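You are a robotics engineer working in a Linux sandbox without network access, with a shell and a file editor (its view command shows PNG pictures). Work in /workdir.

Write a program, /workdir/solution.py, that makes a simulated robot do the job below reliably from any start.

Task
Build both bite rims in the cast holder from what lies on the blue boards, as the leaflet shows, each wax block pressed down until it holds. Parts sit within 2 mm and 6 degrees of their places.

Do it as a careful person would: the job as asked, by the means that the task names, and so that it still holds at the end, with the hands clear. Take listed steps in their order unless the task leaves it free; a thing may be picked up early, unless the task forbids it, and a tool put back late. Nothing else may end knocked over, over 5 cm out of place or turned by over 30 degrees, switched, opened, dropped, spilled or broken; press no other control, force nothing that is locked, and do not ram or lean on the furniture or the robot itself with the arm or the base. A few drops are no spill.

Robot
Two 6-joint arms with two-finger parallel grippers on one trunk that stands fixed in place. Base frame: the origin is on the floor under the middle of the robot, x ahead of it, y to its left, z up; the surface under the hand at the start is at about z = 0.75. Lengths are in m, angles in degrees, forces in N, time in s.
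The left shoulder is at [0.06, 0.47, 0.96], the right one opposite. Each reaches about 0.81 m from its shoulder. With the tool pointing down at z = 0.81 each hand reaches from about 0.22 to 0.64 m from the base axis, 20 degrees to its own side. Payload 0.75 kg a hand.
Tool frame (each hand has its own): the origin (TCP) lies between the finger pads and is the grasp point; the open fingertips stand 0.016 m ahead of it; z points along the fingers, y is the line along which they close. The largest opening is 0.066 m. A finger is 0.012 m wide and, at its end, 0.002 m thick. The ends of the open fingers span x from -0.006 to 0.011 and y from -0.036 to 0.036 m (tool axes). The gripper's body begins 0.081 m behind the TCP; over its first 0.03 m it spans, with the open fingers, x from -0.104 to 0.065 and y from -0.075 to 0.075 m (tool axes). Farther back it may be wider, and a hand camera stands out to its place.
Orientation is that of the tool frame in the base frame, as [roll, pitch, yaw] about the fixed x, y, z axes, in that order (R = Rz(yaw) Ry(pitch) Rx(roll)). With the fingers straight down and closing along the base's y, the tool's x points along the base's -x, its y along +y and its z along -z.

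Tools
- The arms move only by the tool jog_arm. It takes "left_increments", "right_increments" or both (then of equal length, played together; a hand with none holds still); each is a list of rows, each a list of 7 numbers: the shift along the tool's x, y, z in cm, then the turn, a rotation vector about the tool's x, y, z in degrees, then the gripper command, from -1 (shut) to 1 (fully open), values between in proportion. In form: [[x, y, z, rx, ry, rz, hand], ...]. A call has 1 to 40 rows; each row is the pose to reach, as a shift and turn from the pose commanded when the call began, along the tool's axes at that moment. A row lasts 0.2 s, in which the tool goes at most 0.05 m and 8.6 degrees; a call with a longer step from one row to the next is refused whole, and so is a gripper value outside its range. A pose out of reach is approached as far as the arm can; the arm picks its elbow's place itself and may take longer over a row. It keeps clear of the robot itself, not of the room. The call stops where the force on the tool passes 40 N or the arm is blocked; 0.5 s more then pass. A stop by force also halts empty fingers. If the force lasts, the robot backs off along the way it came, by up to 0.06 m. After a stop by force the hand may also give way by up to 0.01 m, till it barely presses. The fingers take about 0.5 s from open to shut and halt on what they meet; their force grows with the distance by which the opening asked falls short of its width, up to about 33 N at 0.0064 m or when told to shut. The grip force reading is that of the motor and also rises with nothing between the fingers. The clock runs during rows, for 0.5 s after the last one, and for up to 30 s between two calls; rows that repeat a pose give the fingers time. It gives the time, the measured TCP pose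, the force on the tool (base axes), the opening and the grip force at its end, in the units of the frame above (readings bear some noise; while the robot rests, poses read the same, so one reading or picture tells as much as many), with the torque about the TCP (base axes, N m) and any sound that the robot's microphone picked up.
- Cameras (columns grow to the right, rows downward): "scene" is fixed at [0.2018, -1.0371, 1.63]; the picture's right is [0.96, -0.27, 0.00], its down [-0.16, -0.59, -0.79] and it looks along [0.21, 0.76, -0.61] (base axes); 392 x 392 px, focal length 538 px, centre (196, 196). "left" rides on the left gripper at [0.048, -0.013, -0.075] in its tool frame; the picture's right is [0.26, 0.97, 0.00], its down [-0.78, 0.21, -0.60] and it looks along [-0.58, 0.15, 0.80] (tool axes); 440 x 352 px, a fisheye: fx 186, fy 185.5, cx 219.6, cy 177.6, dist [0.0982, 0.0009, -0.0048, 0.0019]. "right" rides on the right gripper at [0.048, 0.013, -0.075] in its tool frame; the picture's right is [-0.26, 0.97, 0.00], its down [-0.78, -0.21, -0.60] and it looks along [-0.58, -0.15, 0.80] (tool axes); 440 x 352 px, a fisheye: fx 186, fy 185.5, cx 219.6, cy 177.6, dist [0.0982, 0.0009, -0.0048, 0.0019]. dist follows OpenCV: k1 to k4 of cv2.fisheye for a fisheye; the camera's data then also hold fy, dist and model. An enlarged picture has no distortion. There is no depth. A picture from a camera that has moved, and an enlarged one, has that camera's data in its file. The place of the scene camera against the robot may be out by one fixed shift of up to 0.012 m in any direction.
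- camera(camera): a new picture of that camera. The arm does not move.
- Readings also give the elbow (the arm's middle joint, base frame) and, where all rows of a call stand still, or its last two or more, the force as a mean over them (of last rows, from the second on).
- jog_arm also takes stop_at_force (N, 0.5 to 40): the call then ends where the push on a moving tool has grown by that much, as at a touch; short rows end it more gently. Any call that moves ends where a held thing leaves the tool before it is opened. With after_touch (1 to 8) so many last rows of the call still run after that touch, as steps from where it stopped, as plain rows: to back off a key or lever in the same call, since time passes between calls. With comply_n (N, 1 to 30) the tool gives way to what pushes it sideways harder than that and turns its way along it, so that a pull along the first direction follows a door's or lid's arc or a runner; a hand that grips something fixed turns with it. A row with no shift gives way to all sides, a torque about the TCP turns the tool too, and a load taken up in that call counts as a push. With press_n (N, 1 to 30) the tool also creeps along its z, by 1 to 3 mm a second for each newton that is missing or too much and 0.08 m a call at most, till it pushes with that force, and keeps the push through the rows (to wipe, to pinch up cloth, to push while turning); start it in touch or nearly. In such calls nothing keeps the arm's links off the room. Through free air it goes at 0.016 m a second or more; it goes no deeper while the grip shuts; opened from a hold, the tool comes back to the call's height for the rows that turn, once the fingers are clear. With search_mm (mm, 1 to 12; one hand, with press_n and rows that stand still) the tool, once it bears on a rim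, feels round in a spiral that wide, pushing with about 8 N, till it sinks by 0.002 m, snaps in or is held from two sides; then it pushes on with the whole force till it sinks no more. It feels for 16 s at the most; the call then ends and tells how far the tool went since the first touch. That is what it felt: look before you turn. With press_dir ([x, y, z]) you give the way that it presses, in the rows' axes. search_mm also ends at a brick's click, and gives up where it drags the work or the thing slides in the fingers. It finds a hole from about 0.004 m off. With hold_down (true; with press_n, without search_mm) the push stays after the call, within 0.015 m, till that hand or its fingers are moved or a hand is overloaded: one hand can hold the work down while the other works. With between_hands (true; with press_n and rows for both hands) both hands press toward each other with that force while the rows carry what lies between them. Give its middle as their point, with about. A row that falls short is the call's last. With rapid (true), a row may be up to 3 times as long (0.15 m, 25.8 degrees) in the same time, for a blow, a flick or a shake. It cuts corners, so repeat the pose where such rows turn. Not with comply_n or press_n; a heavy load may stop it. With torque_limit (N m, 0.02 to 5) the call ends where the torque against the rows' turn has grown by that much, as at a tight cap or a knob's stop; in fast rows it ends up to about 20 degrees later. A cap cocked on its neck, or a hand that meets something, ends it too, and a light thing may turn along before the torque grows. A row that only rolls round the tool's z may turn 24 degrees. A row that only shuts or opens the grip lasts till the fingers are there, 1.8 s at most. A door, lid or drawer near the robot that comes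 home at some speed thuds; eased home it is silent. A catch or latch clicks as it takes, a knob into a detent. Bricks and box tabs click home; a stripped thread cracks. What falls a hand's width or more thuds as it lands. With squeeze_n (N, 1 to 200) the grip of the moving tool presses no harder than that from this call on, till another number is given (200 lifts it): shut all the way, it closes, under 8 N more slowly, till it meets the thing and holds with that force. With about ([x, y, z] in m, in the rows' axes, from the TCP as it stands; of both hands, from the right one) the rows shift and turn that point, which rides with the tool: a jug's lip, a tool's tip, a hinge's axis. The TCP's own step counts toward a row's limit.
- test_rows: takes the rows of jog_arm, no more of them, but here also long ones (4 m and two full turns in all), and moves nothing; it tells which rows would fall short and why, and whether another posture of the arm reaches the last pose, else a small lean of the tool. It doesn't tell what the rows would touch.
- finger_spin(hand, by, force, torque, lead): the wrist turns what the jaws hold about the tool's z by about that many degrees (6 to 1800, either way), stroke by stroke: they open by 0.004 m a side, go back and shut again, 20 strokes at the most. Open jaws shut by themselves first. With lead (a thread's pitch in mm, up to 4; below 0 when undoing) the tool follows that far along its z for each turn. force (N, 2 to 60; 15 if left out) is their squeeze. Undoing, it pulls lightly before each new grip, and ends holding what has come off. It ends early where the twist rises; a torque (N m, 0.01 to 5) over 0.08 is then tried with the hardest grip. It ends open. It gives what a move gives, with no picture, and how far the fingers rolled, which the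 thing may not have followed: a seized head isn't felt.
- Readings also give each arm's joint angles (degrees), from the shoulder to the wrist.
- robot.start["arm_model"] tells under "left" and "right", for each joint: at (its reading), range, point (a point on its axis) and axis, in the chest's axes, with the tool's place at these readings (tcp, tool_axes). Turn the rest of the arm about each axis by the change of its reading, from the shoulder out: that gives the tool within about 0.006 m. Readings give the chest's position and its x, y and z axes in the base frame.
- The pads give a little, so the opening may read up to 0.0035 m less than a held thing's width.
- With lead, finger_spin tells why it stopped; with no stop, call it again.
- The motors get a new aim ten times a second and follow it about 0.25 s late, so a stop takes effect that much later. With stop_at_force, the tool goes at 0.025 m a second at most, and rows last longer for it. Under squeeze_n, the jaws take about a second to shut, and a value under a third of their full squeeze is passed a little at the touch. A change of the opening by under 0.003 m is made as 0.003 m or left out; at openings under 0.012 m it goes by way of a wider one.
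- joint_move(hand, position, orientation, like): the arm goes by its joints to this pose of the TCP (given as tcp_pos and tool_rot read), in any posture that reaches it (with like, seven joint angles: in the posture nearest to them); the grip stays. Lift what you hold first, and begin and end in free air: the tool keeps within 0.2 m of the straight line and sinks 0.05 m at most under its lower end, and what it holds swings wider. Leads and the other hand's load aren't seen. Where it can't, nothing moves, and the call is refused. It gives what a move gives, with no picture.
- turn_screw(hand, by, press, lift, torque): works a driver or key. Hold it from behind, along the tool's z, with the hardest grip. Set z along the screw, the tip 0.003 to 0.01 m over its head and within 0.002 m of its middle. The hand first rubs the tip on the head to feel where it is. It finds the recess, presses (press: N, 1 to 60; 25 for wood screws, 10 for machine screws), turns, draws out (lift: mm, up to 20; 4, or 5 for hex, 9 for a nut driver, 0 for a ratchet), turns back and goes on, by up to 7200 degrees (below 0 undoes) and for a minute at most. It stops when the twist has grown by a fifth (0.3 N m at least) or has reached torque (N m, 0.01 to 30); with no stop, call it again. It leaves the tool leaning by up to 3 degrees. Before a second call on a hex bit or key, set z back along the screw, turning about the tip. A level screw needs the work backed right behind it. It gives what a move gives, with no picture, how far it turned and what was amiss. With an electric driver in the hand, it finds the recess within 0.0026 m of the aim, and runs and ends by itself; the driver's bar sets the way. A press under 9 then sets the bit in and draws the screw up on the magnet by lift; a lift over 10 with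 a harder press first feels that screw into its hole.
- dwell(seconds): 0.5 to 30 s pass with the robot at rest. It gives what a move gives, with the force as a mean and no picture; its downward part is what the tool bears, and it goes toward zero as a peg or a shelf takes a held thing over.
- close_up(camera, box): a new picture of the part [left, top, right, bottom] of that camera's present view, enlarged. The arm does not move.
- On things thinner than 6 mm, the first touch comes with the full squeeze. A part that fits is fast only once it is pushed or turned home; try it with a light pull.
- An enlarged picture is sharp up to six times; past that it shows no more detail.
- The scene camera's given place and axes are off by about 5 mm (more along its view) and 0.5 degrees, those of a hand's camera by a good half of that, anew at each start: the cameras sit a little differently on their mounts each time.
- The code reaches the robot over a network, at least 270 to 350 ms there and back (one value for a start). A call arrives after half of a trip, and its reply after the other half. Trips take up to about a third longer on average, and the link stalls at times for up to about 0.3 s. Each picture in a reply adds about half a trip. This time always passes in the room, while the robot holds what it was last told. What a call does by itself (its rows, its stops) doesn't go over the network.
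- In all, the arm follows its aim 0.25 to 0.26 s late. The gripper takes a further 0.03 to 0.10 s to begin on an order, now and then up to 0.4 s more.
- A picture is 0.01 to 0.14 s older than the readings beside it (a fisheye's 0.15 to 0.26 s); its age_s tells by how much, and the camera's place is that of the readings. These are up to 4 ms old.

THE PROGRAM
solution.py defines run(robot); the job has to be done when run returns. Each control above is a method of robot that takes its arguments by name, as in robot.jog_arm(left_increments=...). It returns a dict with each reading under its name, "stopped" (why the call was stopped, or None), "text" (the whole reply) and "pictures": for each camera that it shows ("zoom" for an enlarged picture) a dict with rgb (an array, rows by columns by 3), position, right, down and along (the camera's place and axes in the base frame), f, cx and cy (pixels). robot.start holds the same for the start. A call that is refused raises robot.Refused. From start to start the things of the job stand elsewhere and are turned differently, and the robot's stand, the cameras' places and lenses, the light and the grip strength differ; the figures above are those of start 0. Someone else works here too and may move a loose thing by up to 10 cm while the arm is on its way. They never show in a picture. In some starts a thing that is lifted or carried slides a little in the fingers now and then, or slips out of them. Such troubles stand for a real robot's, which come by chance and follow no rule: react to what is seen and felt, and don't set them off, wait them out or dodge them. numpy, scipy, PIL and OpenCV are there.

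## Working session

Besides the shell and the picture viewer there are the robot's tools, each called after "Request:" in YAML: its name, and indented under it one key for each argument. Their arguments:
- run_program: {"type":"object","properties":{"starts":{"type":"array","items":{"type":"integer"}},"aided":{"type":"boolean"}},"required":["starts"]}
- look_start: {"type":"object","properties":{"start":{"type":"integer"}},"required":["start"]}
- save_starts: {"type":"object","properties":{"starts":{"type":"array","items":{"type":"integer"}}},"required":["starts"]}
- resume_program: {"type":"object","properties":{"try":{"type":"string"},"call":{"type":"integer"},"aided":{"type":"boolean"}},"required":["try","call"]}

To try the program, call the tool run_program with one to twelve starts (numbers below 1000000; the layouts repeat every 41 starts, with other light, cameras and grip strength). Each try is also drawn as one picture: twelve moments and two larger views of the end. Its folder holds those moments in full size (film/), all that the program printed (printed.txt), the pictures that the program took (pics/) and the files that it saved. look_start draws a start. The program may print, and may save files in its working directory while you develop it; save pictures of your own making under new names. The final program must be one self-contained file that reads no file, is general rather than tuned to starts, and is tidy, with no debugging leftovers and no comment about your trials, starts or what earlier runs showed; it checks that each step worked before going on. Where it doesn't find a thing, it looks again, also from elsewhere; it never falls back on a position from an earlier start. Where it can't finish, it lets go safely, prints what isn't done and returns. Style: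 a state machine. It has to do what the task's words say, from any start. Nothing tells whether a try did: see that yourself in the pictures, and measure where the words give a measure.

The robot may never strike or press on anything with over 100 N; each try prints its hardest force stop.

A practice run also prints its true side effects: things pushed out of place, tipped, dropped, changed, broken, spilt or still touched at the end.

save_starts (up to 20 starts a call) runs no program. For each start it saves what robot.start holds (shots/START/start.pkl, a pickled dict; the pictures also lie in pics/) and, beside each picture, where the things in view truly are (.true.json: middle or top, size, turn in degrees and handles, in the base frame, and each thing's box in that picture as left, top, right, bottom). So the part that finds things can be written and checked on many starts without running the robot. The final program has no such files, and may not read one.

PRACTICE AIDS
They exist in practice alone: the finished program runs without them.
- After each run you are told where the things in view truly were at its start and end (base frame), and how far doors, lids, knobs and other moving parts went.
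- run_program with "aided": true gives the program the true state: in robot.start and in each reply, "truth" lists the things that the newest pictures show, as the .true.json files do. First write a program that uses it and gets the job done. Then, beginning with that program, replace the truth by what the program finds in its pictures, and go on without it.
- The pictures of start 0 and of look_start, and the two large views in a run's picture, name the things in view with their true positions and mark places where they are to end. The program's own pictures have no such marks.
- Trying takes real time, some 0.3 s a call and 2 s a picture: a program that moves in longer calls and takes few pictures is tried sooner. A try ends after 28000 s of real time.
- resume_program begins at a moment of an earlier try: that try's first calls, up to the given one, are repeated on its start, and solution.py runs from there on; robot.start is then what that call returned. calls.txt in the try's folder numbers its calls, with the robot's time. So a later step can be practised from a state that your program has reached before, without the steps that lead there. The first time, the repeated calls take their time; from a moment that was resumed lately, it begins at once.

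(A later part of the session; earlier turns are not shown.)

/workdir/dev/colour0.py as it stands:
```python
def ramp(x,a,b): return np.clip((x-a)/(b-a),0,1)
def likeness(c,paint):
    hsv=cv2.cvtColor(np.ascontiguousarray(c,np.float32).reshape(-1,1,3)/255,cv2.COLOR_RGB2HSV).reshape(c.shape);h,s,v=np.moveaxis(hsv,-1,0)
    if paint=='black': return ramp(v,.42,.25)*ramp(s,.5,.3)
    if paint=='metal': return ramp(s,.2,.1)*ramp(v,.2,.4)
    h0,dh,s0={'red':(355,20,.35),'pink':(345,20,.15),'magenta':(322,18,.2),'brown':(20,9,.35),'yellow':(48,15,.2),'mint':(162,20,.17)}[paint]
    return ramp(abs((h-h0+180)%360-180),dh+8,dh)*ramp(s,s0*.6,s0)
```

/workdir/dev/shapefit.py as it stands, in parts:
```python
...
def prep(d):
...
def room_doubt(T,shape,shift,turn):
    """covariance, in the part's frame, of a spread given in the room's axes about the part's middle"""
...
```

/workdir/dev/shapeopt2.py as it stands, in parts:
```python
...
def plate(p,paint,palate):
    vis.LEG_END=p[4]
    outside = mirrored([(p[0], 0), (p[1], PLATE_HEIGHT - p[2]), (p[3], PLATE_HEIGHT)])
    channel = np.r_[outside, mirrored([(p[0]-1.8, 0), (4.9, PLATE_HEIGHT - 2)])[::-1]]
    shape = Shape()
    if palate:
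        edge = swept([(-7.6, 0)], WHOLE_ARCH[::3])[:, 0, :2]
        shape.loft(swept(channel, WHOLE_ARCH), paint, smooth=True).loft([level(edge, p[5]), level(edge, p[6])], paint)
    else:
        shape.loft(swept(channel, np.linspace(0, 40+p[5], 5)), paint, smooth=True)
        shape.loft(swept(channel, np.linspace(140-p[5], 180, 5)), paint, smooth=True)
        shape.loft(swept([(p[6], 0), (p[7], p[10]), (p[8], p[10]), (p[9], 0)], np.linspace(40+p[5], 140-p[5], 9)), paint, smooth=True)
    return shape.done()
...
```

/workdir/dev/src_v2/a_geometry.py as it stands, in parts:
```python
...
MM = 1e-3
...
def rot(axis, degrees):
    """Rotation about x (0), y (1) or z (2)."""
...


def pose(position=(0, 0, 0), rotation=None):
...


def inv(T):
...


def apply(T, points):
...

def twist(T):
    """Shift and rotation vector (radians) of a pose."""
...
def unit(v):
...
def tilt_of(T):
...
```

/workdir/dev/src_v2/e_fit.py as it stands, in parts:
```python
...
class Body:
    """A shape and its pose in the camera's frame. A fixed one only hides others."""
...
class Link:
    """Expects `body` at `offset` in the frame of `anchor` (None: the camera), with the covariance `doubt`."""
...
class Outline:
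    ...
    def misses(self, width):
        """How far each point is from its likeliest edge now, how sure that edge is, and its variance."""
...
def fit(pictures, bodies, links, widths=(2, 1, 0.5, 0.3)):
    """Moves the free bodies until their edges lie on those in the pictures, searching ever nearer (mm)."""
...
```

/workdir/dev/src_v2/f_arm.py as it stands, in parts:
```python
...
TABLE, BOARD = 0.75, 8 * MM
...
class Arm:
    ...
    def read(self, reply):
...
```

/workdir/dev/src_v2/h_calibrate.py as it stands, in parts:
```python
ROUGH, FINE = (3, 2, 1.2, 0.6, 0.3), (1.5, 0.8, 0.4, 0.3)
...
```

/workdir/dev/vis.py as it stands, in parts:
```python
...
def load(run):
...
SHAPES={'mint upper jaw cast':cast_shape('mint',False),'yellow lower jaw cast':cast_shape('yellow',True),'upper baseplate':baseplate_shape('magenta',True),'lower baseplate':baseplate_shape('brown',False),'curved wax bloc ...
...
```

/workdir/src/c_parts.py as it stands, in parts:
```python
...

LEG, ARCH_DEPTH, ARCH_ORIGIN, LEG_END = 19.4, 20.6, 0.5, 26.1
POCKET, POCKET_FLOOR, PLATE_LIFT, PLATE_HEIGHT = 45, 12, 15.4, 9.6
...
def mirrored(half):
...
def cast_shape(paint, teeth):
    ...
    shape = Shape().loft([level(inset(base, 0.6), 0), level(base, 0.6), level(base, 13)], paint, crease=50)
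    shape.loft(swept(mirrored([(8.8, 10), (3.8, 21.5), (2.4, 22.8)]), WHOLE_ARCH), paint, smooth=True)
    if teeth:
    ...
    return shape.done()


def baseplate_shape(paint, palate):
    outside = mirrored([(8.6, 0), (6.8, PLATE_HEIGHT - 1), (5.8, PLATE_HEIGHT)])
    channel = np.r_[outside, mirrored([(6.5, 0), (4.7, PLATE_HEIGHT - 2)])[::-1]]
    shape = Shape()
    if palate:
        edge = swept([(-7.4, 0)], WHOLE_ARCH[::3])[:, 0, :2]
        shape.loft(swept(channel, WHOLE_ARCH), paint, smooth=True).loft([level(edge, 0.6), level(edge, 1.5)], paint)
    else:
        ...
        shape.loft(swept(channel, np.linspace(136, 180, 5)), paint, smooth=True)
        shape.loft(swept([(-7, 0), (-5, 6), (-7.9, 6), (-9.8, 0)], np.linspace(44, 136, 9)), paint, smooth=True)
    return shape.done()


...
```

View /workdir/view/a.png

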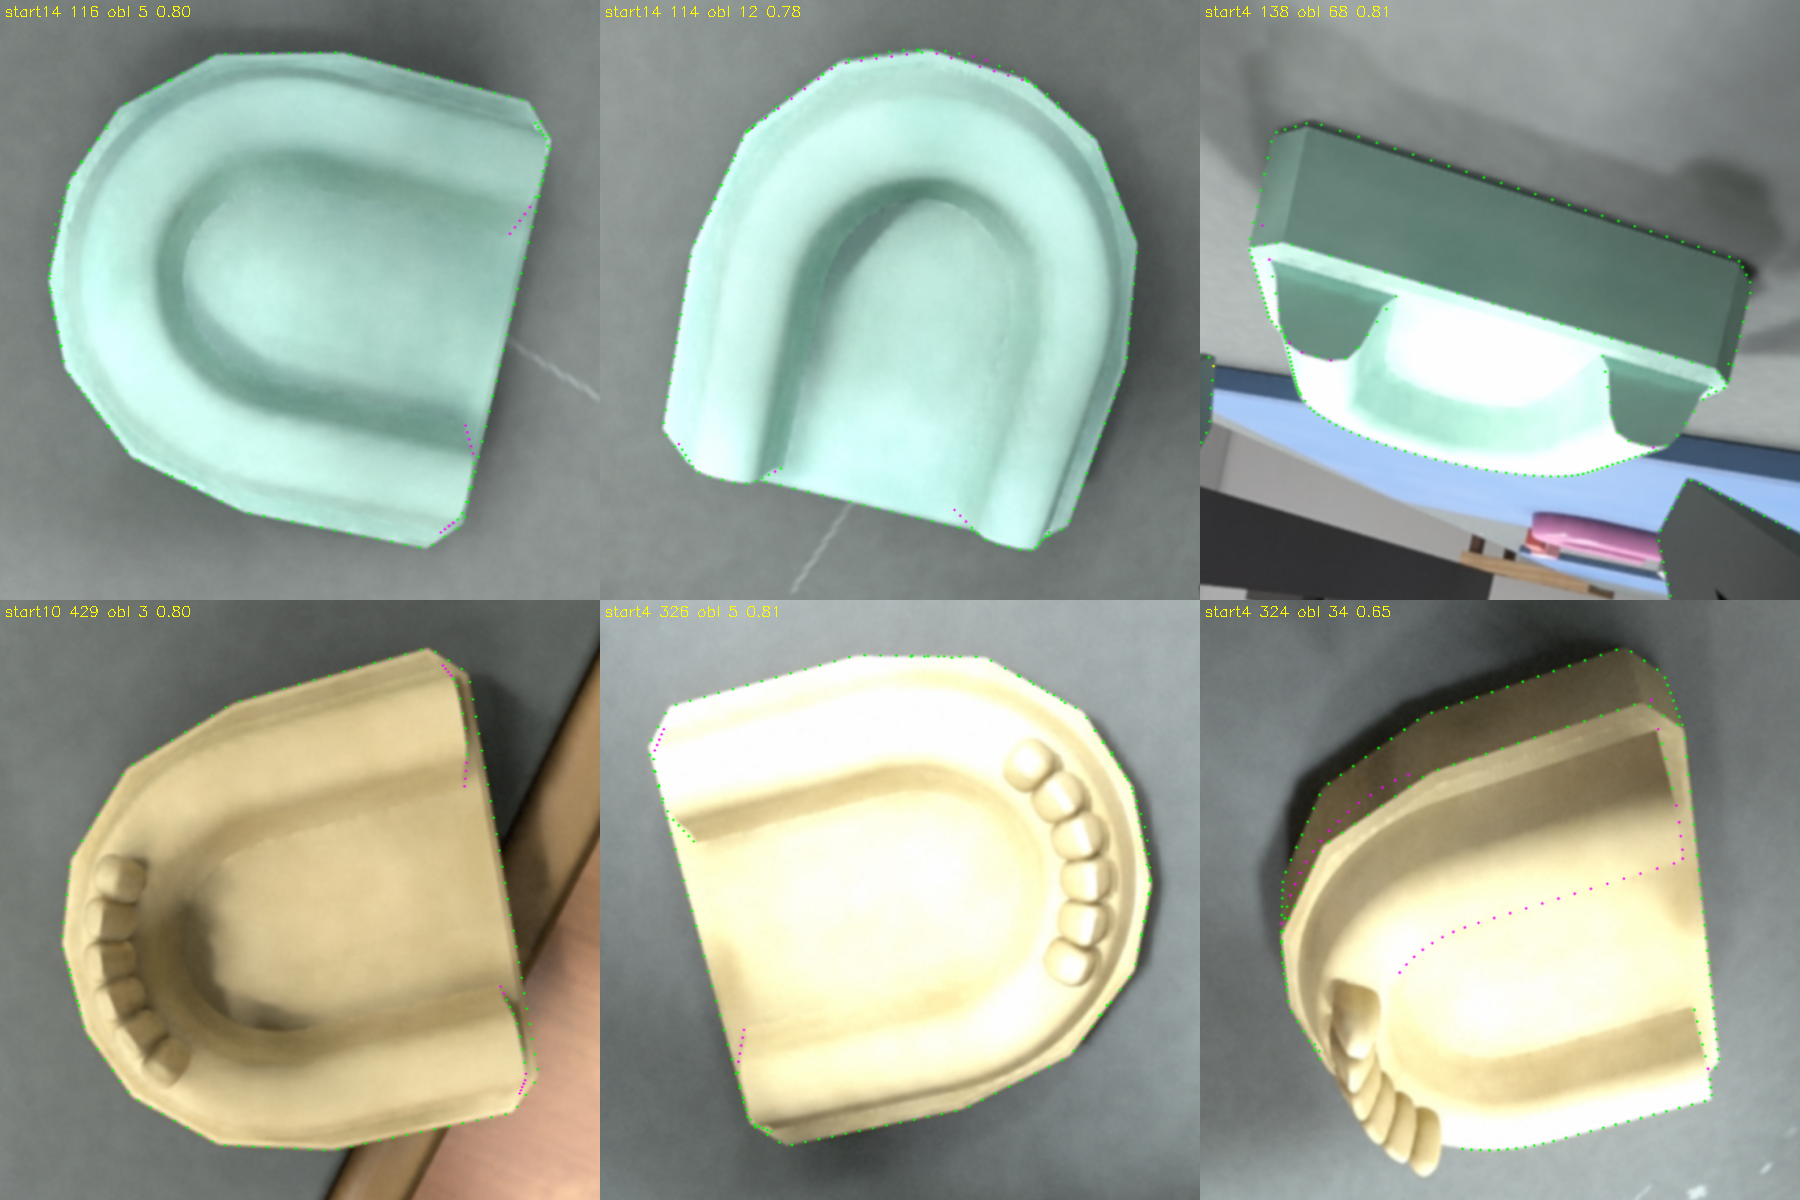

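```bash
cd /workdir; python - <<'E'
p='/workdir/src/c_parts.py';s=open(p).read()
s=s.replace("19.4, 20.6, 0.5, 26.1","19.4, 20.6, 0.5, 26")
s=s.replace("mirrored([(8.8, 10), (3.8, 21.5), (2.4, 22.8)])","mirrored([(8.7, 10), (3.7, 21.5), (2.5, 22.6)])")
s=s.replace("mirrored([(8.6, 0), (6.8, PLATE_HEIGHT - 1), (5.8, PLATE_HEIGHT)])","mirrored([(8.6, 0), (6.6, PLATE_HEIGHT - 1), (5.7, PLATE_HEIGHT)])")
s=s.replace("mirrored([(6.5, 0), (4.7, PLATE_HEIGHT - 2)])","mirrored([(6.8, 0), (4.9, PLATE_HEIGHT - 2)])").replace("(-7.4, 0)","(-7.6, 0)")
s=s.replace("[(-7, 0), (-5, 6), (-7.9, 6), (-9.8, 0)]","[(-7, 0), (-4.8, 5.9), (-8.2, 5.9), (-9.6, 0)]")
open(p,'w').write(s)
E
cd dev; export OMP_NUM_THREADS=1; cat > hyp.py <<'E'
from shapefit import *
def run1(P,shape,T,doubt,widths=ROUGH):
    pic,f=P;b=Body(shape,inv(pic.T)@T);T0=b.T;o=fit([pic],[b,f],[Link(None,b,b.T,doubt)],widths)
    if not o: return 0,0,0,T
    o=o[0];m,s,v=o.misses(.3*MM);w=o.length*s*np.where(o.contour,1,.3);e=twist(inv(T0)@b.T)
    return b.score,math.sqrt(w@m**2/w.sum())*1e3,e@np.linalg.solve(doubt,e),pic.T@b.T
out=[];k=int(sys.argv[1])
for d in [d for d in D if d['note']['held'] is None and not d['note']['at_holder']][k::2]:
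    t=d['truth'];shape=SHAPES[t['name']];P=prep(d);T=d['note']['T'][d['note']['part']+1];m=apply(T,shape.middle);bar='straight' in t['name']
    if np.linalg.norm(m-t['centre'])>.012: continue
    yaw=math.degrees(math.atan2(T[1,1],T[0,1]))-90 if bar else t['yaw'];H={}
    for roll in((0,90) if bar else (0,)):
        for h in(0,8):
            R=rot(2,yaw)@rot(1,roll);C=(shape.corners-shape.middle)@R.T;U=pose([m[0],m[1],TABLE+h*MM-C[:,2].min()],R)@pose(-shape.middle)
            H[roll,h]=run1(P,shape,U,room_doubt(U,shape,[4,4,1.3],[.4,.4,6]))
        U=pose(m,R)@pose(-shape.middle);H[roll,'f']=run1(P,shape,U,room_doubt(U,shape,[4,4,4],[12,12,6]))
    obl=math.degrees(math.acos(unit(d['camera'][:3,3]-m)[2]));out.append((d['run'],d['n'],t,obl,np.linalg.norm(d['camera'][:3,3]-m),H))
pickle.dump(out,open(f'/tmp/hyp{k}.pkl','wb'))
E
time (python hyp.py 0 & python hyp.py 1; wait); cat > hyp2.py <<'E'
from vis import *
O=sum((pickle.load(open(f'/tmp/hyp{k}.pkl','rb')) for k in(0,1)),[]);O.sort(key=lambda o:(o[0],o[1]))
def merit(h): return h[0]-.5*h[1]-.004*h[2]
rows={}
for run,n,t,obl,dist,H in O:
    lev=max((k for k in H if k[1]!='f'),key=lambda k:merit(H[k]));fr=max((k for k in H if k[1]=='f'),key=lambda k:merit(H[k]))
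    flat=t['tilt'] in(0,1,89,90,91,179,180);sh=SHAPES[t['name']];gap=merit(H[fr])-merit(H[lev])
    if flat:
        roll=90 if 45<t['tilt']<135 else 0;h=8 if t['centre'][2]-(sh.high[2]/2 if not roll else .005)>.754 else 0
        rows.setdefault(t['name'],[]).append((gap,lev[0]!=roll,lev[1]!=h,(apply(H[lev][3],sh.middle)[2]-t['centre'][2])*1e3,H[lev][0],abs((tilt_of(H[fr][3])+45)%90-45),abs((tilt_of(H[lev][3])+45)%90-45)))
        if lev!=(roll,h) or gap>.05: print('FLAT',run,n,t['name'],t['tilt'],'obl %.0f'%obl,lev,(roll,h),{k:np.array(v[:3]) for k,v in H.items()})
    else: print('  tilted',run,n,t['name'],t['tilt'],'obl %.0f'%obl,'gap %.2f'%gap,'free tilt %.0f'%tilt_of(H[fr][3]),np.array(H[lev][:3]),np.array(H[fr][:3]))
for k,v in rows.items():
    v=np.array(v,float);print(k,len(v),'gap',np.percentile(v[:,0],[50,90,100]),'wrong',v[:,1:3].sum(0),'z',v[:,3].mean().round(2),v[:,3].std().round(2),'score',np.percentile(v[:,4],[0,10,50]),'free tilt',np.percentile(v[:,5],[50,90,100]),'lev tilt',v[:,6].max().round(1))
E
python hyp2.py | cut -c1-330
```

```text
  tilted 015_start1 205 curved wax block 21 obl 11 gap 0.20 free tilt 19 [0.61 0.24 1.57] [0.78 0.15 3.23]
  tilted 015_start1 207 curved wax block 21 obl 13 gap 0.27 free tilt 20 [0.54 0.31 2.09] [0.74 0.16 3.48]
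FLAT 015_start1 232 curved wax block 0 obl 16 (0, 8) (0, 8) {(0, 0): array([ 0.68,  0.21, 12.48]), (0, 8): array([0.68, 0.18, 1.41]), (0, 'f'): array([0.73, 0.17, 0.41])}
FLAT 015_start1 302 curved wax block 0 obl 15 (0, 8) (0, 8) {(0, 0): array([ 0.73,  0.17, 14.31]), (0, 8): array([0.73, 0.18, 1.96]), (0, 'f'): array([0.77, 0.14, 0.28])}
FLAT 015_start1 304 curved wax block 0 obl 15 (0, 8) (0, 8) {(0, 0): array([ 0.73,  0.18, 14.03]), (0, 8): array([0.73, 0.17, 2.13]), (0, 'f'): array([0.76, 0.14, 0.3 ])}
FLAT 015_start1 336 curved wax block 0 obl 19 (0, 8) (0, 8) {(0, 0): array([ 0.69,  0.21, 27.35]), (0, 8): array([0.68, 0.2 , 0.68]), (0, 'f'): array([0.72, 0.18, 0.39])}
FLAT 015_start1 340 curved wax block 0 obl 16 (0, 8) (0, 8) {(0, 0): array([ 0.73,  0.19, 12.37]), (0, 8): array([0.73, 0.18, 3.12]), (0, 'f'): array([0.77, 0.14, 0.25])}
FLAT 015_start1 372 curved wax block 0 obl 16 (0, 8) (0, 8) {(0, 0): array([ 0.73,  0.17, 12.39]), (0, 8): array([0.73, 0.18, 2.34]), (0, 'f'): array([0.76, 0.14, 0.32])}
FLAT 015_start1 374 curved wax block 0 obl 16 (0, 8) (0, 8) {(0, 0): array([ 0.73,  0.17, 12.37]), (0, 8): array([0.71, 0.18, 2.11]), (0, 'f'): array([0.75, 0.14, 0.3 ])}
FLAT 015_start1 406 curved wax block 0 obl 16 (0, 8) (0, 8) {(0, 0): array([ 0.73,  0.17, 13.14]), (0, 8): array([0.72, 0.18, 2.01]), (0, 'f'): array([0.77, 0.14, 0.28])}
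FLAT 015_start1 408 curved wax block 0 obl 16 (0, 8) (0, 8) {(0, 0): array([ 0.73,  0.18, 11.91]), (0, 8): array([0.73, 0.18, 2.08]), (0, 'f'): array([0.77, 0.14, 0.3 ])}
FLAT 015_start1 440 curved wax block 0 obl 15 (0, 8) (0, 8) {(0, 0): array([ 0.73,  0.17, 13.09]), (0, 8): array([0.73, 0.18, 2.31]), (0, 'f'): array([0.77, 0.14, 0.32])}
FLAT 015_start1 442 curved wax block 0 obl 15 (0, 8) (0, 8) {(0, 0): array([ 0.73,  0.17, 12.12]), (0, 8): array([0.71, 0.18, 2.02]), (0, 'f'): array([0.76, 0.14, 0.31])}
FLAT 015_start1 474 curved wax block 0 obl 15 (0, 8) (0, 8) {(0, 0): array([ 0.73,  0.17, 14.07]), (0, 8): array([0.73, 0.17, 2.34]), (0, 'f'): array([0.78, 0.14, 0.25])}
FLAT 015_start1 476 curved wax block 0 obl 15 (0, 8) (0, 8) {(0, 0): array([ 0.73,  0.18, 13.17]), (0, 8): array([0.72, 0.18, 2.43]), (0, 'f'): array([0.76, 0.15, 0.3 ])}
FLAT 015_start1 508 curved wax block 0 obl 15 (0, 8) (0, 8) {(0, 0): array([ 0.73,  0.17, 12.97]), (0, 8): array([0.72, 0.19, 2.31]), (0, 'f'): array([0.77, 0.14, 0.29])}
FLAT 015_start1 510 curved wax block 0 obl 16 (0, 8) (0, 8) {(0, 0): array([ 0.73,  0.18, 12.47]), (0, 8): array([0.73, 0.18, 2.64]), (0, 'f'): array([0.77, 0.14, 0.29])}
FLAT 015_start1 542 curved wax block 0 obl 16 (0, 8) (0, 8) {(0, 0): array([ 0.72,  0.17, 13.44]), (0, 8): array([0.73, 0.18, 2.07]), (0, 'f'): array([0.76, 0.13, 0.31])}
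FLAT 015_start1 544 curved wax block 0 obl 16 (0, 8) (0, 8) {(0, 0): array([ 0.72,  0.17, 12.23]), (0, 8): array([0.72, 0.18, 2.07]), (0, 'f'): array([0.76, 0.15, 0.32])}
FLAT 015_start10 319 straight red wax block 0 obl 8 (0, 0) (0, 8) {(0, 0): array([0.71, 0.11, 0.33]), (0, 8): array([0.7 , 0.13, 0.12]), (0, 'f'): array([0.8 , 0.06, 0.31]), (90, 0): array([0.48, 0.1 , 0.8 ]), (90, 8): array([0.5 , 0.08, 0.49]), (90, 'f'): array([0.51, 0.17, 4.62])}
FLAT 015_start14 165 upper baseplate 0 obl 11 (0, 8) (0, 8) {(0, 0): array([ 0.58,  0.19, 17.68]), (0, 8): array([0.58, 0.18, 3.12]), (0, 'f'): array([0.62, 0.15, 0.83])}
  tilted 015_start16 164 curved wax block 17 obl 27 gap 0.27 free tilt 17 [0.5  0.24 1.4 ] [0.72 0.14 2.39]
  tilted 015_start16 166 curved wax block 17 obl 29 gap 0.26 free tilt 17 [0.51 0.22 1.4 ] [0.72 0.13 2.22]
FLAT 015_start16 232 straight red wax block 90 obl 8 (90, 8) (90, 8) {(0, 0): array([ 0.53,  0.29, 11.93]), (0, 8): array([0.6 , 0.14, 0.64]), (0, 'f'): array([ 0.62,  0.08, 10.49]), (90, 0): array([0.69, 0.12, 0.24]), (90, 8): array([0.74, 0.22, 0.96]), (90, 'f'): array([0.78, 0.06, 0.37])}
FLAT 015_start16 234 straight red wax block 90 obl 10 (90, 0) (90, 8) {(0, 0): array([ 0.61,  0.19, 13.11]), (0, 8): array([0.71, 0.19, 1.09]), (0, 'f'): array([0.72, 0.17, 0.81]), (90, 0): array([0.67, 0.09, 0.25]), (90, 8): array([0.63, 0.12, 0.24]), (90, 'f'): array([0.78, 0.09, 0.92])}
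FLAT 015_start16 279 straight red wax block 90 obl 11 (90, 8) (90, 8) {(0, 0): array([0.52, 0.16, 2.23]), (0, 8): array([0.58, 0.12, 0.12]), (0, 'f'): array([0.71, 0.1 , 0.84]), (90, 0): array([0.74, 0.16, 2.87]), (90, 8): array([0.75, 0.17, 2.8 ]), (90, 'f'): array([0.77, 0.07, 0.25])}
FLAT 015_start16 281 straight red wax block 90 obl 14 (90, 0) (90, 8) {(0, 0): array([0.56, 0.21, 3.66]), (0, 8): array([0.64, 0.22, 0.38]), (0, 'f'): array([0.7 , 0.08, 0.31]), (90, 0): array([0.72, 0.17, 2.19]), (90, 8): array([0.74, 0.19, 9.76]), (90, 'f'): array([0.74, 0.12, 1.26])}
FLAT 015_start16 324 straight red wax block 90 obl 8 (90, 8) (90, 8) {(0, 0): array([ 0.53,  0.24, 12.46]), (0, 8): array([0.61, 0.14, 0.46]), (0, 'f'): array([0.68, 0.23, 3.5 ]), (90, 0): array([0.69, 0.14, 0.52]), (90, 8): array([0.75, 0.22, 0.94]), (90, 'f'): array([0.78, 0.06, 0.36])}
FLAT 015_start16 326 straight red wax block 90 obl 11 (0, 8) (90, 8) {(0, 0): array([ 0.63,  0.2 , 17.23]), (0, 8): array([0.72, 0.15, 0.84]), (0, 'f'): array([0.73, 0.13, 6.13]), (90, 0): array([0.68, 0.11, 0.48]), (90, 8): array([0.61, 0.07, 0.17]), (90, 'f'): array([0.78, 0.1 , 1.08])}
FLAT 015_start16 355 straight red wax block 180 obl 8 (0, 0) (0, 8) {(0, 0): array([0.73, 0.18, 1.16]), (0, 8): array([0.74, 0.23, 2.64]), (0, 'f'): array([0.78, 0.08, 1.55]), (90, 0): array([0.44, 0.11, 0.07]), (90, 8): array([0.49, 0.09, 0.69]), (90, 'f'): array([0.53, 0.15, 2.31])}
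FLAT 015_start16 364 straight red wax block 180 obl 11 (0, 0) (0, 8) {(0, 0): array([0.74, 0.14, 3.49]), (0, 8): array([0.71, 0.15, 0.3 ]), (0, 'f'): array([0.77, 0.05, 0.16]), (90, 0): array([0.49, 0.19, 0.16]), (90, 8): array([0.47, 0.11, 1.69]), (90, 'f'): array([0.65, 0.17, 6.04])}
FLAT 015_start16 366 straight red wax block 180 obl 17 (0, 0) (0, 8) {(0, 0): array([0.72, 0.11, 0.69]), (0, 8): array([0.6 , 0.1 , 0.14]), (0, 'f'): array([0.75, 0.08, 0.76]), (90, 0): array([0.47, 0.21, 0.67]), (90, 8): array([0.46, 0.15, 7.41]), (90, 'f'): array([0.64, 0.09, 9.95])}
  tilted 015_start2 110 mint upper jaw cast 8 obl 10 gap 0.14 free tilt 9 [0.67 0.21 3.35] [0.75 0.11 0.51]
  tilted 015_start2 112 mint upper jaw cast 8 obl 13 gap 0.20 free tilt 9 [0.66 0.26 9.09] [0.75 0.1  0.53]
FLAT 015_start2 138 upper baseplate 0 obl 21 (0, 0) (0, 8) {(0, 0): array([0.51, 0.21, 9.31]), (0, 8): array([0.45, 0.19, 1.21]), (0, 'f'): array([0.49, 0.17, 1.09])}
FLAT 015_start2 219 straight red wax block 0 obl 14 (0, 0) (0, 8) {(0, 0): array([0.75, 0.14, 0.31]), (0, 8): array([0.68, 0.22, 5.16]), (0, 'f'): array([0.76, 0.14, 0.16]), (90, 0): array([0.45, 0.34, 1.9 ]), (90, 8): array([0.48, 0.28, 8.55]), (90, 'f'): array([0.46, 0.14, 4.46])}
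FLAT 015_start2 237 straight red wax block 90 obl 11 (90, 0) (90, 8) {(0, 0): array([0.6 , 0.14, 8.64]), (0, 8): array([0.66, 0.24, 1.04]), (0, 'f'): array([0.7 , 0.09, 1.06]), (90, 0): array([0.67, 0.1 , 0.2 ]), (90, 8): array([0.66, 0.16, 0.17]), (90, 'f'): array([0.77, 0.09, 0.28])}
FLAT 015_start2 240 straight red wax block 90 obl 13 (0, 8) (90, 8) {(0, 0): array([0.6 , 0.13, 4.82]), (0, 8): array([0.68, 0.15, 0.67]), (0, 'f'): array([0.7 , 0.14, 2.33]), (90, 0): array([0.67, 0.29, 1.26]), (90, 8): array([0.6 , 0.08, 0.29]), (90, 'f'): array([0.76, 0.1 , 0.64])}
FLAT 015_start2 242 straight red wax block 90 obl 11 (0, 8) (90, 8) {(0, 0): array([ 0.64,  0.24, 15.08]), (0, 8): array([0.71, 0.12, 0.9 ]), (0, 'f'): array([0.72, 0.16, 2.21]), (90, 0): array([0.68, 0.12, 2.52]), (90, 8): array([0.63, 0.05, 0.39]), (90, 'f'): array([0.78, 0.08, 0.87])}
FLAT 015_start2 256 straight red wax block 90 obl 10 (90, 0) (90, 8) {(0, 0): array([ 0.61,  0.19, 10.05]), (0, 8): array([0.71, 0.17, 1.74]), (0, 'f'): array([0.69, 0.1 , 2.25]), (90, 0): array([0.68, 0.1 , 1.17]), (90, 8): array([0.66, 0.09, 0.31]), (90, 'f'): array([0.79, 0.06, 0.94])}
FLAT 015_start2 258 straight red wax block 90 obl 16 (0, 8) (90, 8) {(0, 0): array([0.63, 0.1 , 3.96]), (0, 8): array([0.71, 0.11, 2.16]), (0, 'f'): array([0.72, 0.11, 3.91]), (90, 0): array([0.66, 0.2 , 6.39]), (90, 8): array([0.63, 0.06, 0.67]), (90, 'f'): array([0.78, 0.1 , 1.94])}
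FLAT 015_start2 281 straight red wax block 90 obl 10 (90, 8) (90, 8) {(0, 0): array([ 0.66,  0.23, 18.13]), (0, 8): array([0.7 , 0.15, 1.29]), (0, 'f'): array([0.71, 0.08, 0.4 ]), (90, 0): array([0.62, 0.19, 0.45]), (90, 8): array([0.7 , 0.05, 0.13]), (90, 'f'): array([0.77, 0.05, 0.57])}
FLAT 015_start2 283 straight red wax block 90 obl 9 (90, 8) (90, 8) {(0, 0): array([0.62, 0.17, 8.6 ]), (0, 8): array([0.7 , 0.21, 1.08]), (0, 'f'): array([0.7 , 0.07, 1.18]), (90, 0): array([0.74, 0.28, 9.7 ]), (90, 8): array([0.69, 0.14, 0.19]), (90, 'f'): array([0.79, 0.05, 0.77])}
FLAT 015_start2 285 straight red wax block 90 obl 20 (90, 8) (90, 8) {(0, 0): array([0.48, 0.19, 7.17]), (0, 8): array([0.55, 0.14, 0.51]), (0, 'f'): array([0.74, 0.09, 1.89]), (90, 0): array([ 0.68,  0.14, 22.69]), (90, 8): array([0.67, 0.07, 0.53]), (90, 'f'): array([0.84, 0.02, 0.75])}
FLAT 015_start2 342 straight red wax block 0 obl 13 (0, 0) (0, 8) {(0, 0): array([0.72, 0.14, 0.51]), (0, 8): array([0.61, 0.16, 1.07]), (0, 'f'): array([0.74, 0.1 , 0.33]), (90, 0): array([0.49, 0.16, 0.11]), (90, 8): array([0.45, 0.15, 3.91]), (90, 'f'): array([0.58, 0.14, 1.75])}
FLAT 015_start2 362 straight red wax block 90 obl 14 (0, 8) (90, 8) {(0, 0): array([ 0.66,  0.16, 11.99]), (0, 8): array([0.68, 0.1 , 0.38]), (0, 'f'): array([0.71, 0.14, 1.03]), (90, 0): array([ 0.63,  0.17, 14.03]), (90, 8): array([0.64, 0.07, 0.14]), (90, 'f'): array([0.77, 0.08, 0.71])}
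FLAT 015_start2 369 straight red wax block 90 obl 12 (0, 8) (90, 8) {(0, 0): array([ 0.66,  0.18, 16.85]), (0, 8): array([0.69, 0.11, 0.14]), (0, 'f'): array([0.59, 0.11, 4.86]), (90, 0): array([0.65, 0.15, 3.82]), (90, 8): array([0.61, 0.04, 0.07]), (90, 'f'): array([0.76, 0.08, 1.23])}
FLAT 015_start2 371 straight red wax block 90 obl 22 (0, 0) (90, 8) {(0, 0): array([0.59, 0.16, 2.87]), (0, 8): array([0.48, 0.11, 2.84]), (0, 'f'): array([0.75, 0.09, 1.6 ]), (90, 0): array([0.46, 0.12, 0.57]), (90, 8): array([0.55, 0.12, 0.67]), (90, 'f'): array([0.75, 0.15, 4.26])}
FLAT 015_start2 383 straight red wax block 90 obl 10 (90, 8) (90, 8) {(0, 0): array([ 0.62,  0.26, 15.5 ]), (0, 8): array([0.7 , 0.15, 1.31]), (0, 'f'): array([0.71, 0.08, 0.69]), (90, 0): array([0.64, 0.11, 1.02]), (90, 8): array([0.7 , 0.04, 0.23]), (90, 'f'): array([0.77, 0.05, 0.83])}
FLAT 015_start2 385 straight red wax block 90 obl 9 (90, 8) (90, 8) {(0, 0): array([ 0.61,  0.24, 13.03]), (0, 8): array([0.69, 0.2 , 0.82]), (0, 'f'): array([ 0.59,  0.11, 10.5 ]), (90, 0): array([0.7 , 0.26, 5.33]), (90, 8): array([0.68, 0.13, 0.19]), (90, 'f'): array([0.78, 0.06, 0.94])}
FLAT 015_start2 387 straight red wax block 90 obl 21 (90, 8) (90, 8) {(0, 0): array([ 0.52,  0.18, 11.34]), (0, 8): array([0.55, 0.15, 0.97]), (0, 'f'): array([0.73, 0.09, 2.94]), (90, 0): array([0.56, 0.18, 8.56]), (90, 8): array([0.68, 0.06, 0.93]), (90, 'f'): array([0.83, 0.02, 0.99])}
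  tilted 015_start3 105 mint upper jaw cast 11 obl 5 gap 0.09 free tilt 8 [0.67 0.21 5.3 ] [0.73 0.21 0.62]
  tilted 015_start3 107 mint upper jaw cast 11 obl 6 gap 0.16 free tilt 10 [0.64 0.19 5.22] [0.73 0.09 0.75]
FLAT 015_start3 245 straight red wax block 90 obl 8 (90, 8) (90, 8) {(0, 0): array([ 0.53,  0.23, 13.58]), (0, 8): array([0.61, 0.16, 0.46]), (0, 'f'): array([ 0.55,  0.11, 10.19]), (90, 0): array([ 0.75,  0.24, 11.43]), (90, 8): array([0.75, 0.19, 0.83]), (90, 'f'): array([0.79, 0.05, 0.12])}
FLAT 015_start3 247 straight red wax block 90 obl 12 (90, 8) (90, 8) {(0, 0): array([ 0.61,  0.22, 20.14]), (0, 8): array([0.67, 0.2 , 0.61]), (0, 'f'): array([0.58, 0.1 , 5.56]), (90, 0): array([ 0.64,  0.3 , 10.9 ]), (90, 8): array([0.61, 0.06, 0.05]), (90, 'f'): array([0.77, 0.07, 0.33])}
FLAT 015_start3 262 straight red wax block 180 obl 11 (0, 8) (0, 8) {(0, 0): array([0.77, 0.18, 7.51]), (0, 8): array([0.74, 0.16, 0.34]), (0, 'f'): array([0.78, 0.08, 1.93]), (90, 0): array([ 0.6 ,  0.31, 13.19]), (90, 8): array([0.52, 0.07, 1.55]), (90, 'f'): array([0.48, 0.19, 3.93])}
FLAT 015_start3 280 straight red wax block 90 obl 11 (90, 8) (90, 8) {(0, 0): array([ 0.61,  0.24, 20.17]), (0, 8): array([0.69, 0.19, 1.97]), (0, 'f'): array([ 0.57,  0.16, 15.34]), (90, 0): array([ 0.65,  0.19, 19.91]), (90, 8): array([0.67, 0.05, 0.34]), (90, 'f'): array([0.78, 0.05, 0.45])}
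FLAT 015_start3 282 straight red wax block 90 obl 12 (90, 8) (90, 8) {(0, 0): array([ 0.57,  0.15, 11.7 ]), (0, 8): array([0.67, 0.2 , 1.39]), (0, 'f'): array([ 0.57,  0.16, 14.91]), (90, 0): array([ 0.65,  0.17, 18.56]), (90, 8): array([0.67, 0.04, 0.14]), (90, 'f'): array([0.77, 0.06, 0.51])}
FLAT 015_start3 284 straight red wax block 90 obl 10 (90, 8) (90, 8) {(0, 0): array([ 0.56,  0.17, 15.12]), (0, 8): array([0.59, 0.25, 0.24]), (0, 'f'): array([0.56, 0.12, 7.32]), (90, 0): array([ 0.77,  0.18, 15.3 ]), (90, 8): array([0.76, 0.14, 1.52]), (90, 'f'): array([0.77, 0.05, 0.08])}
FLAT 015_start3 300 straight red wax block 0 obl 11 (0, 8) (0, 8) {(0, 0): array([0.77, 0.17, 5.4 ]), (0, 8): array([0.71, 0.07, 0.39]), (0, 'f'): array([0.78, 0.08, 1.84]), (90, 0): array([ 0.58,  0.33, 13.11]), (90, 8): array([0.52, 0.1 , 2.4 ]), (90, 'f'): array([0.48, 0.19, 3.73])}
FLAT 015_start3 321 straight red wax block 90 obl 12 (90, 8) (90, 8) {(0, 0): array([0.56, 0.17, 5.95]), (0, 8): array([0.53, 0.21, 1.04]), (0, 'f'): array([0.57, 0.11, 9.32]), (90, 0): array([0.76, 0.17, 5.68]), (90, 8): array([0.76, 0.18, 3.19]), (90, 'f'): array([0.77, 0.05, 0.27])}
FLAT 015_start3 323 straight red wax block 90 obl 14 (90, 8) (90, 8) {(0, 0): array([0.58, 0.1 , 4.4 ]), (0, 8): array([0.58, 0.22, 1.19]), (0, 'f'): array([ 0.58,  0.15, 15.9 ]), (90, 0): array([0.71, 0.23, 7.85]), (90, 8): array([0.66, 0.14, 1.33]), (90, 'f'): array([0.78, 0.07, 0.37])}
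FLAT 015_start3 347 straight red wax block 180 obl 11 (0, 8) (0, 8) {(0, 0): array([0.77, 0.17, 6.2 ]), (0, 8): array([0.71, 0.08, 0.44]), (0, 'f'): array([0.78, 0.08, 1.92]), (90, 0): array([ 0.59,  0.32, 13.57]), (90, 8): array([0.52, 0.11, 2.57]), (90, 'f'): array([0.48, 0.2 , 3.9 ])}
FLAT 015_start3 365 straight red wax block 90 obl 8 (90, 8) (90, 8) {(0, 0): array([ 0.53,  0.27, 19.23]), (0, 8): array([0.61, 0.17, 1.88]), (0, 'f'): array([0.56, 0.11, 8.37]), (90, 0): array([ 0.75,  0.26, 16.42]), (90, 8): array([0.77, 0.2 , 1.52]), (90, 'f'): array([0.8 , 0.06, 0.15])}
FLAT 015_start3 367 straight red wax block 90 obl 9 (90, 8) (90, 8) {(0, 0): array([ 0.59,  0.18, 11.38]), (0, 8): array([0.67, 0.2 , 2.79]), (0, 'f'): array([0.56, 0.12, 8.92]), (90, 0): array([ 0.74,  0.28, 13.42]), (90, 8): array([0.69, 0.15, 0.24]), (90, 'f'): array([0.8 , 0.06, 0.19])}
FLAT 015_start3 369 straight red wax block 90 obl 11 (90, 8) (90, 8) {(0, 0): array([ 0.58,  0.17, 10.29]), (0, 8): array([0.66, 0.21, 1.91]), (0, 'f'): array([ 0.54,  0.13, 11.44]), (90, 0): array([ 0.67,  0.23, 16.65]), (90, 8): array([0.67, 0.06, 0.16]), (90, 'f'): array([0.78, 0.06, 0.27])}
FLAT 015_start3 371 straight red wax block 90 obl 15 (90, 8) (90, 8) {(0, 0): array([ 0.64,  0.13, 15.49]), (0, 8): array([0.65, 0.12, 0.56]), (0, 'f'): array([ 0.59,  0.15, 13.72]), (90, 0): array([ 0.63,  0.15, 20.06]), (90, 8): array([0.64, 0.07, 0.13]), (90, 'f'): array([0.77, 0.09, 0.66])}
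FLAT 015_start3 396 straight red wax block 0 obl 11 (0, 8) (0, 8) {(0, 0): array([0.77, 0.17, 7.51]), (0, 8): array([0.76, 0.17, 0.59]), (0, 'f'): array([0.78, 0.08, 1.96]), (90, 0): array([ 0.59,  0.31, 13.55]), (90, 8): array([0.52, 0.07, 1.12]), (90, 'f'): array([0.48, 0.2 , 3.89])}
FLAT 015_start3 414 straight red wax block 90 obl 7 (90, 8) (90, 8) {(0, 0): array([ 0.53,  0.27, 17.29]), (0, 8): array([0.6 , 0.2 , 1.28]), (0, 'f'): array([ 0.56,  0.15, 11.71]), (90, 0): array([ 0.77,  0.23, 16.24]), (90, 8): array([0.78, 0.16, 1.09]), (90, 'f'): array([0.8 , 0.05, 0.09])}
FLAT 015_start3 416 straight red wax block 90 obl 10 (90, 8) (90, 8) {(0, 0): array([ 0.59,  0.19, 10.66]), (0, 8): array([0.68, 0.2 , 2.32]), (0, 'f'): array([ 0.56,  0.14, 11.17]), (90, 0): array([ 0.69,  0.21, 18.02]), (90, 8): array([0.7 , 0.07, 0.29]), (90, 'f'): array([0.81, 0.06, 0.26])}
FLAT 015_start3 418 straight red wax block 90 obl 11 (90, 8) (90, 8) {(0, 0): array([ 0.57,  0.18, 10.44]), (0, 8): array([0.66, 0.2 , 1.98]), (0, 'f'): array([0.56, 0.14, 7.48]), (90, 0): array([ 0.67,  0.18, 19.6 ]), (90, 8): array([0.69, 0.05, 0.22]), (90, 'f'): array([0.77, 0.06, 0.44])}
FLAT 015_start3 420 straight red wax block 90 obl 11 (90, 8) (90, 8) {(0, 0): array([ 0.58,  0.15, 17.18]), (0, 8): array([0.61, 0.21, 0.41]), (0, 'f'): array([0.57, 0.12, 8.47]), (90, 0): array([ 0.76,  0.21, 18.26]), (90, 8): array([0.76, 0.17, 1.46]), (90, 'f'): array([0.78, 0.05, 0.1 ])}
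FLAT 015_start3 436 straight red wax block 180 obl 11 (0, 8) (0, 8) {(0, 0): array([0.77, 0.17, 7.04]), (0, 8): array([0.71, 0.08, 0.61]), (0, 'f'): array([0.78, 0.08, 1.99]), (90, 0): array([ 0.6 ,  0.31, 13.99]), (90, 8): array([0.52, 0.09, 1.69]), (90, 'f'): array([0.48, 0.2 , 3.86])}
FLAT 015_start3 458 straight red wax block 90 obl 14 (90, 8) (90, 8) {(0, 0): array([0.58, 0.1 , 5.44]), (0, 8): array([0.62, 0.27, 0.31]), (0, 'f'): array([ 0.58,  0.15, 14.82]), (90, 0): array([0.72, 0.25, 8.69]), (90, 8): array([0.65, 0.14, 0.98]), (90, 'f'): array([0.78, 0.07, 0.31])}
FLAT 015_start3 479 straight red wax block 0 obl 11 (0, 8) (0, 8) {(0, 0): array([0.77, 0.17, 5.57]), (0, 8): array([0.71, 0.08, 0.48]), (0, 'f'): array([0.77, 0.08, 2.01]), (90, 0): array([ 0.57,  0.33, 11.75]), (90, 8): array([0.51, 0.1 , 2.03]), (90, 'f'): array([0.48, 0.19, 3.79])}
FLAT 015_start3 502 straight red wax block 90 obl 13 (90, 8) (90, 8) {(0, 0): array([0.58, 0.11, 6.31]), (0, 8): array([0.61, 0.27, 0.55]), (0, 'f'): array([ 0.58,  0.14, 17.55]), (90, 0): array([ 0.72,  0.23, 10.89]), (90, 8): array([0.67, 0.13, 0.77]), (90, 'f'): array([0.78, 0.07, 0.28])}
FLAT 015_start3 524 straight red wax block 180 obl 10 (0, 8) (0, 8) {(0, 0): array([0.76, 0.18, 8.3 ]), (0, 8): array([0.74, 0.15, 0.36]), (0, 'f'): array([0.77, 0.08, 1.92]), (90, 0): array([ 0.61,  0.3 , 13.78]), (90, 8): array([0.52, 0.09, 1.98]), (90, 'f'): array([0.48, 0.19, 3.93])}
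FLAT 015_start3 544 straight red wax block 90 obl 9 (90, 8) (90, 8) {(0, 0): array([ 0.57,  0.18, 16.25]), (0, 8): array([0.62, 0.24, 2.04]), (0, 'f'): array([0.58, 0.13, 8.32]), (90, 0): array([ 0.75,  0.23, 16.27]), (90, 8): array([0.75, 0.18, 1.04]), (90, 'f'): array([0.77, 0.05, 0.1 ])}
FLAT 015_start3 546 straight red wax block 90 obl 13 (90, 8) (90, 8) {(0, 0): array([0.58, 0.13, 8.28]), (0, 8): array([0.65, 0.24, 0.56]), (0, 'f'): array([ 0.58,  0.16, 13.46]), (90, 0): array([ 0.66,  0.21, 16.04]), (90, 8): array([0.65, 0.08, 0.2 ]), (90, 'f'): array([0.78, 0.07, 0.28])}
FLAT 015_start4 407 straight pink wax block 0 obl 12 (0, 0) (0, 0) {(0, 0): array([0.54, 0.09, 1.09]), (0, 8): array([ 0.54,  0.15, 11.04]), (0, 'f'): array([0.68, 0.11, 1.13]), (90, 0): array([0.42, 0.12, 1.85]), (90, 8): array([0.4 , 0.15, 5.54]), (90, 'f'): array([0.63, 0.1 , 7.2 ])}
FLAT 015_start4 506 straight pink wax block 90 obl 8 (90, 8) (90, 8) {(0, 0): array([ 0.37,  0.32, 16.4 ]), (0, 8): array([0.49, 0.25, 2.49]), (0, 'f'): array([ 0.5 ,  0.1 , 11.75]), (90, 0): array([ 0.58,  0.23, 14.39]), (90, 8): array([0.66, 0.15, 2.06]), (90, 'f'): array([0.66, 0.05, 0.33])}
FLAT 015_start4 523 straight pink wax block 90 obl 11 (90, 8) (90, 8) {(0, 0): array([ 0.49,  0.24, 14.95]), (0, 8): array([0.53, 0.14, 0.94]), (0, 'f'): array([0.47, 0.12, 8.01]), (90, 0): array([0.59, 0.2 , 8.92]), (90, 8): array([0.63, 0.16, 1.49]), (90, 'f'): array([0.7 , 0.08, 0.18])}
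FLAT 015_start4 635 straight pink wax block 90 obl 13 (0, 8) (90, 8) {(0, 0): array([0.42, 0.17, 1.61]), (0, 8): array([0.54, 0.09, 0.31]), (0, 'f'): array([0.44, 0.12, 3.8 ]), (90, 0): array([0.47, 0.26, 0.4 ]), (90, 8): array([0.49, 0.06, 0.81]), (90, 'f'): array([0.48, 0.04, 0.06])}
FLAT 015_start4 637 straight pink wax block 90 obl 11 (0, 8) (90, 8) {(0, 0): array([ 0.54,  0.19, 16.75]), (0, 8): array([0.57, 0.13, 0.78]), (0, 'f'): array([0.47, 0.15, 9.8 ]), (90, 0): array([0.43, 0.15, 1.73]), (90, 8): array([0.5 , 0.07, 0.16]), (90, 'f'): array([0.63, 0.06, 0.36])}
FLAT 015_start4 639 straight pink wax block 90 obl 16 (0, 0) (90, 8) {(0, 0): array([0.49, 0.06, 0.91]), (0, 8): array([0.51, 0.18, 1.  ]), (0, 'f'): array([0.57, 0.09, 1.76]), (90, 0): array([0.35, 0.16, 0.81]), (90, 8): array([0.48, 0.06, 1.42]), (90, 'f'): array([0.49, 0.04, 0.05])}
FLAT 015_start4 649 straight pink wax block 90 obl 9 (90, 8) (90, 8) {(0, 0): array([ 0.48,  0.22, 13.1 ]), (0, 8): array([0.52, 0.13, 0.66]), (0, 'f'): array([0.44, 0.14, 3.68]), (90, 0): array([0.53, 0.2 , 0.87]), (90, 8): array([0.49, 0.05, 0.21]), (90, 'f'): array([0.63, 0.06, 0.61])}
FLAT 015_start4 651 straight pink wax block 90 obl 22 (0, 0) (90, 8) {(0, 0): array([0.55, 0.11, 0.65]), (0, 8): array([0.54, 0.16, 1.68]), (0, 'f'): array([0.57, 0.17, 4.17]), (90, 0): array([0.43, 0.19, 0.38]), (90, 8): array([0.48, 0.06, 1.75]), (90, 'f'): array([0.66, 0.13, 1.61])}
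FLAT 015_start4 653 straight pink wax block 90 obl 29 (90, 8) (90, 8) {(0, 0): array([0.36, 0.13, 1.57]), (0, 8): array([0.34, 0.12, 2.08]), (0, 'f'): array([0.57, 0.14, 1.97]), (90, 0): array([0.39, 0.16, 3.37]), (90, 8): array([0.44, 0.09, 2.43]), (90, 'f'): array([0.59, 0.15, 4.22])}
  tilted 015_start5 90 mint upper jaw cast 13 obl 16 gap 0.23 free tilt 14 [0.65 0.21 6.72] [0.79 0.08 1.35]
  tilted 015_start5 92 mint upper jaw cast 13 obl 19 gap 0.20 free tilt 14 [0.68 0.24 2.79] [0.8  0.09 1.4 ]
FLAT 015_start5 151 upper baseplate 0 obl 14 (0, 8) (0, 8) {(0, 0): array([ 0.68,  0.15, 36.86]), (0, 8): array([0.66, 0.13, 0.23]), (0, 'f'): array([0.71, 0.07, 0.7 ])}
FLAT 015_start5 191 curved wax block 0 obl 16 (0, 8) (0, 8) {(0, 0): array([ 0.77,  0.17, 17.  ]), (0, 8): array([0.76, 0.15, 2.45]), (0, 'f'): array([0.8 , 0.12, 0.38])}
FLAT 015_start5 213 curved wax block 0 obl 18 (0, 8) (0, 8) {(0, 0): array([ 0.73,  0.16, 37.12]), (0, 8): array([0.72, 0.16, 2.26]), (0, 'f'): array([0.76, 0.14, 0.41])}
FLAT 015_start5 230 curved wax block 0 obl 18 (0, 8) (0, 8) {(0, 0): array([ 0.73,  0.17, 34.53]), (0, 8): array([0.72, 0.17, 2.29]), (0, 'f'): array([0.76, 0.15, 0.42])}
FLAT 015_start5 307 curved wax block 0 obl 18 (0, 8) (0, 8) {(0, 0): array([ 0.7 ,  0.19, 30.77]), (0, 8): array([0.68, 0.14, 0.92]), (0, 'f'): array([0.76, 0.16, 0.75])}
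  tilted 015_start7 145 mint upper jaw cast 11 obl 4 gap 0.20 free tilt 12 [0.59 0.26 6.16] [0.7  0.12 0.94]
  tilted 015_start7 147 mint upper jaw cast 11 obl 6 gap 0.25 free tilt 12 [0.58 0.26 6.14] [0.73 0.11 0.96]
FLAT 015_start7 168 upper baseplate 0 obl 20 (0, 0) (0, 0) {(0, 0): array([0.71, 0.13, 0.09]), (0, 8): array([ 0.69,  0.12, 37.17]), (0, 'f'): array([0.76, 0.12, 0.43])}
  tilted 015_start7 196 curved wax block 21 obl 14 gap 0.27 free tilt 16 [0.61 0.3  5.81] [0.78 0.13 1.91]
  tilted 015_start7 198 curved wax block 21 obl 18 gap 0.19 free tilt 14 [0.61 0.17 1.46] [0.77 0.1  1.51]
  tilted 015_start7 228 curved wax block 21 obl 22 gap 0.24 free tilt 21 [0.5  0.24 0.65] [0.69 0.13 3.34]
  tilted 015_start7 230 curved wax block 21 obl 32 gap 0.29 free tilt 21 [0.44 0.24 1.  ] [0.67 0.1  3.47]
  tilted 015_start7 250 curved wax block 21 obl 23 gap 0.26 free tilt 21 [0.48 0.23 2.61] [0.68 0.12 3.61]
  tilted 015_start7 252 curved wax block 21 obl 12 gap -0.09 free tilt 22 [0.63 0.16 0.94] [0.6  0.25 4.31]
  tilted 015_start7 254 curved wax block 21 obl 12 gap 0.20 free tilt 21 [0.65 0.22 0.89] [0.8  0.1  3.76]
  tilted 015_start7 274 curved wax block 24 obl 11 gap 0.09 free tilt 13 [0.52 0.24 0.26] [0.6  0.22 1.37]
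  tilted 015_start7 283 curved wax block 24 obl 11 gap 0.02 free tilt 16 [0.52 0.25 0.27] [0.55 0.22 4.92]
  tilted 015_start7 292 curved wax block 24 obl 11 gap 0.01 free tilt 16 [0.54 0.25 0.22] [0.55 0.21 5.05]
  tilted 015_start7 301 curved wax block 24 obl 11 gap 0.01 free tilt 15 [0.52 0.24 0.26] [0.53 0.21 4.13]
  tilted 015_start7 303 curved wax block 24 obl 8 gap 0.00 free tilt 2 [0.42 0.09 0.03] [0.42 0.09 0.04]
  tilted 015_start7 305 curved wax block 24 obl 11 gap 0.01 free tilt 1 [0.67 0.18 0.04] [0.66 0.16 0.11]
  tilted 015_start7 335 curved wax block 17 obl 6 gap 0.03 free tilt 9 [0.67 0.17 0.77] [0.73 0.2  3.01]
  tilted 015_start7 337 curved wax block 17 obl 9 gap 0.06 free tilt 14 [0.68 0.17 0.28] [0.75 0.19 2.4 ]
  tilted 015_start7 367 curved wax block 17 obl 9 gap 0.06 free tilt 9 [0.71 0.15 0.73] [0.76 0.12 0.97]
  tilted 015_start7 369 curved wax block 17 obl 13 gap 0.13 free tilt 13 [0.67 0.22 0.92] [0.75 0.13 1.26]
mint upper jaw cast 22 gap [0.   0.01 0.03] wrong [0. 0.] z 0.74 0.69 score [0.67 0.7  0.77] free tilt [ 0.68  2.4  14.9 ] lev tilt 0.4
upper baseplate 30 gap [0.01 0.05 0.08] wrong [0. 1.] z -0.82 1.08 score [0.46 0.59 0.76] free tilt [ 1.38  6.72 10.14] lev tilt 0.3
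curved wax block 92 gap [0.01 0.07 0.08] wrong [0. 0.] z -0.17 0.63 score [0.62 0.7  0.79] free tilt [1.84 4.02 4.46] lev tilt 0.6
straight red wax block 150 gap [0.01 0.11 0.2 ] wrong [ 7. 11.] z -0.54 2.15 score [0.59 0.67 0.73] free tilt [ 1.83  6.86 11.91] lev tilt 0.5
yellow lower jaw cast 5 gap [0.01 0.02 0.02] wrong [0. 0.] z 0.84 1.3 score [0.66 0.71 0.8 ] free tilt [0.63 1.11 1.3 ] lev tilt 0.3
lower baseplate 7 gap [-0.    0.02  0.03] wrong [0. 0.] z -0.24 0.71 score [0.45 0.46 0.63] free tilt [1.45 2.33 2.5 ] lev tilt 0.5
straight pink wax block 66 gap [0.01 0.07 0.14] wrong [4. 2.] z 0.72 1.32 score [0.41 0.52 0.73] free tilt [ 0.9   7.11 13.08] lev tilt 0.5
real	0m12.253s
user	0m23.390s
sys	0m0.800s
```

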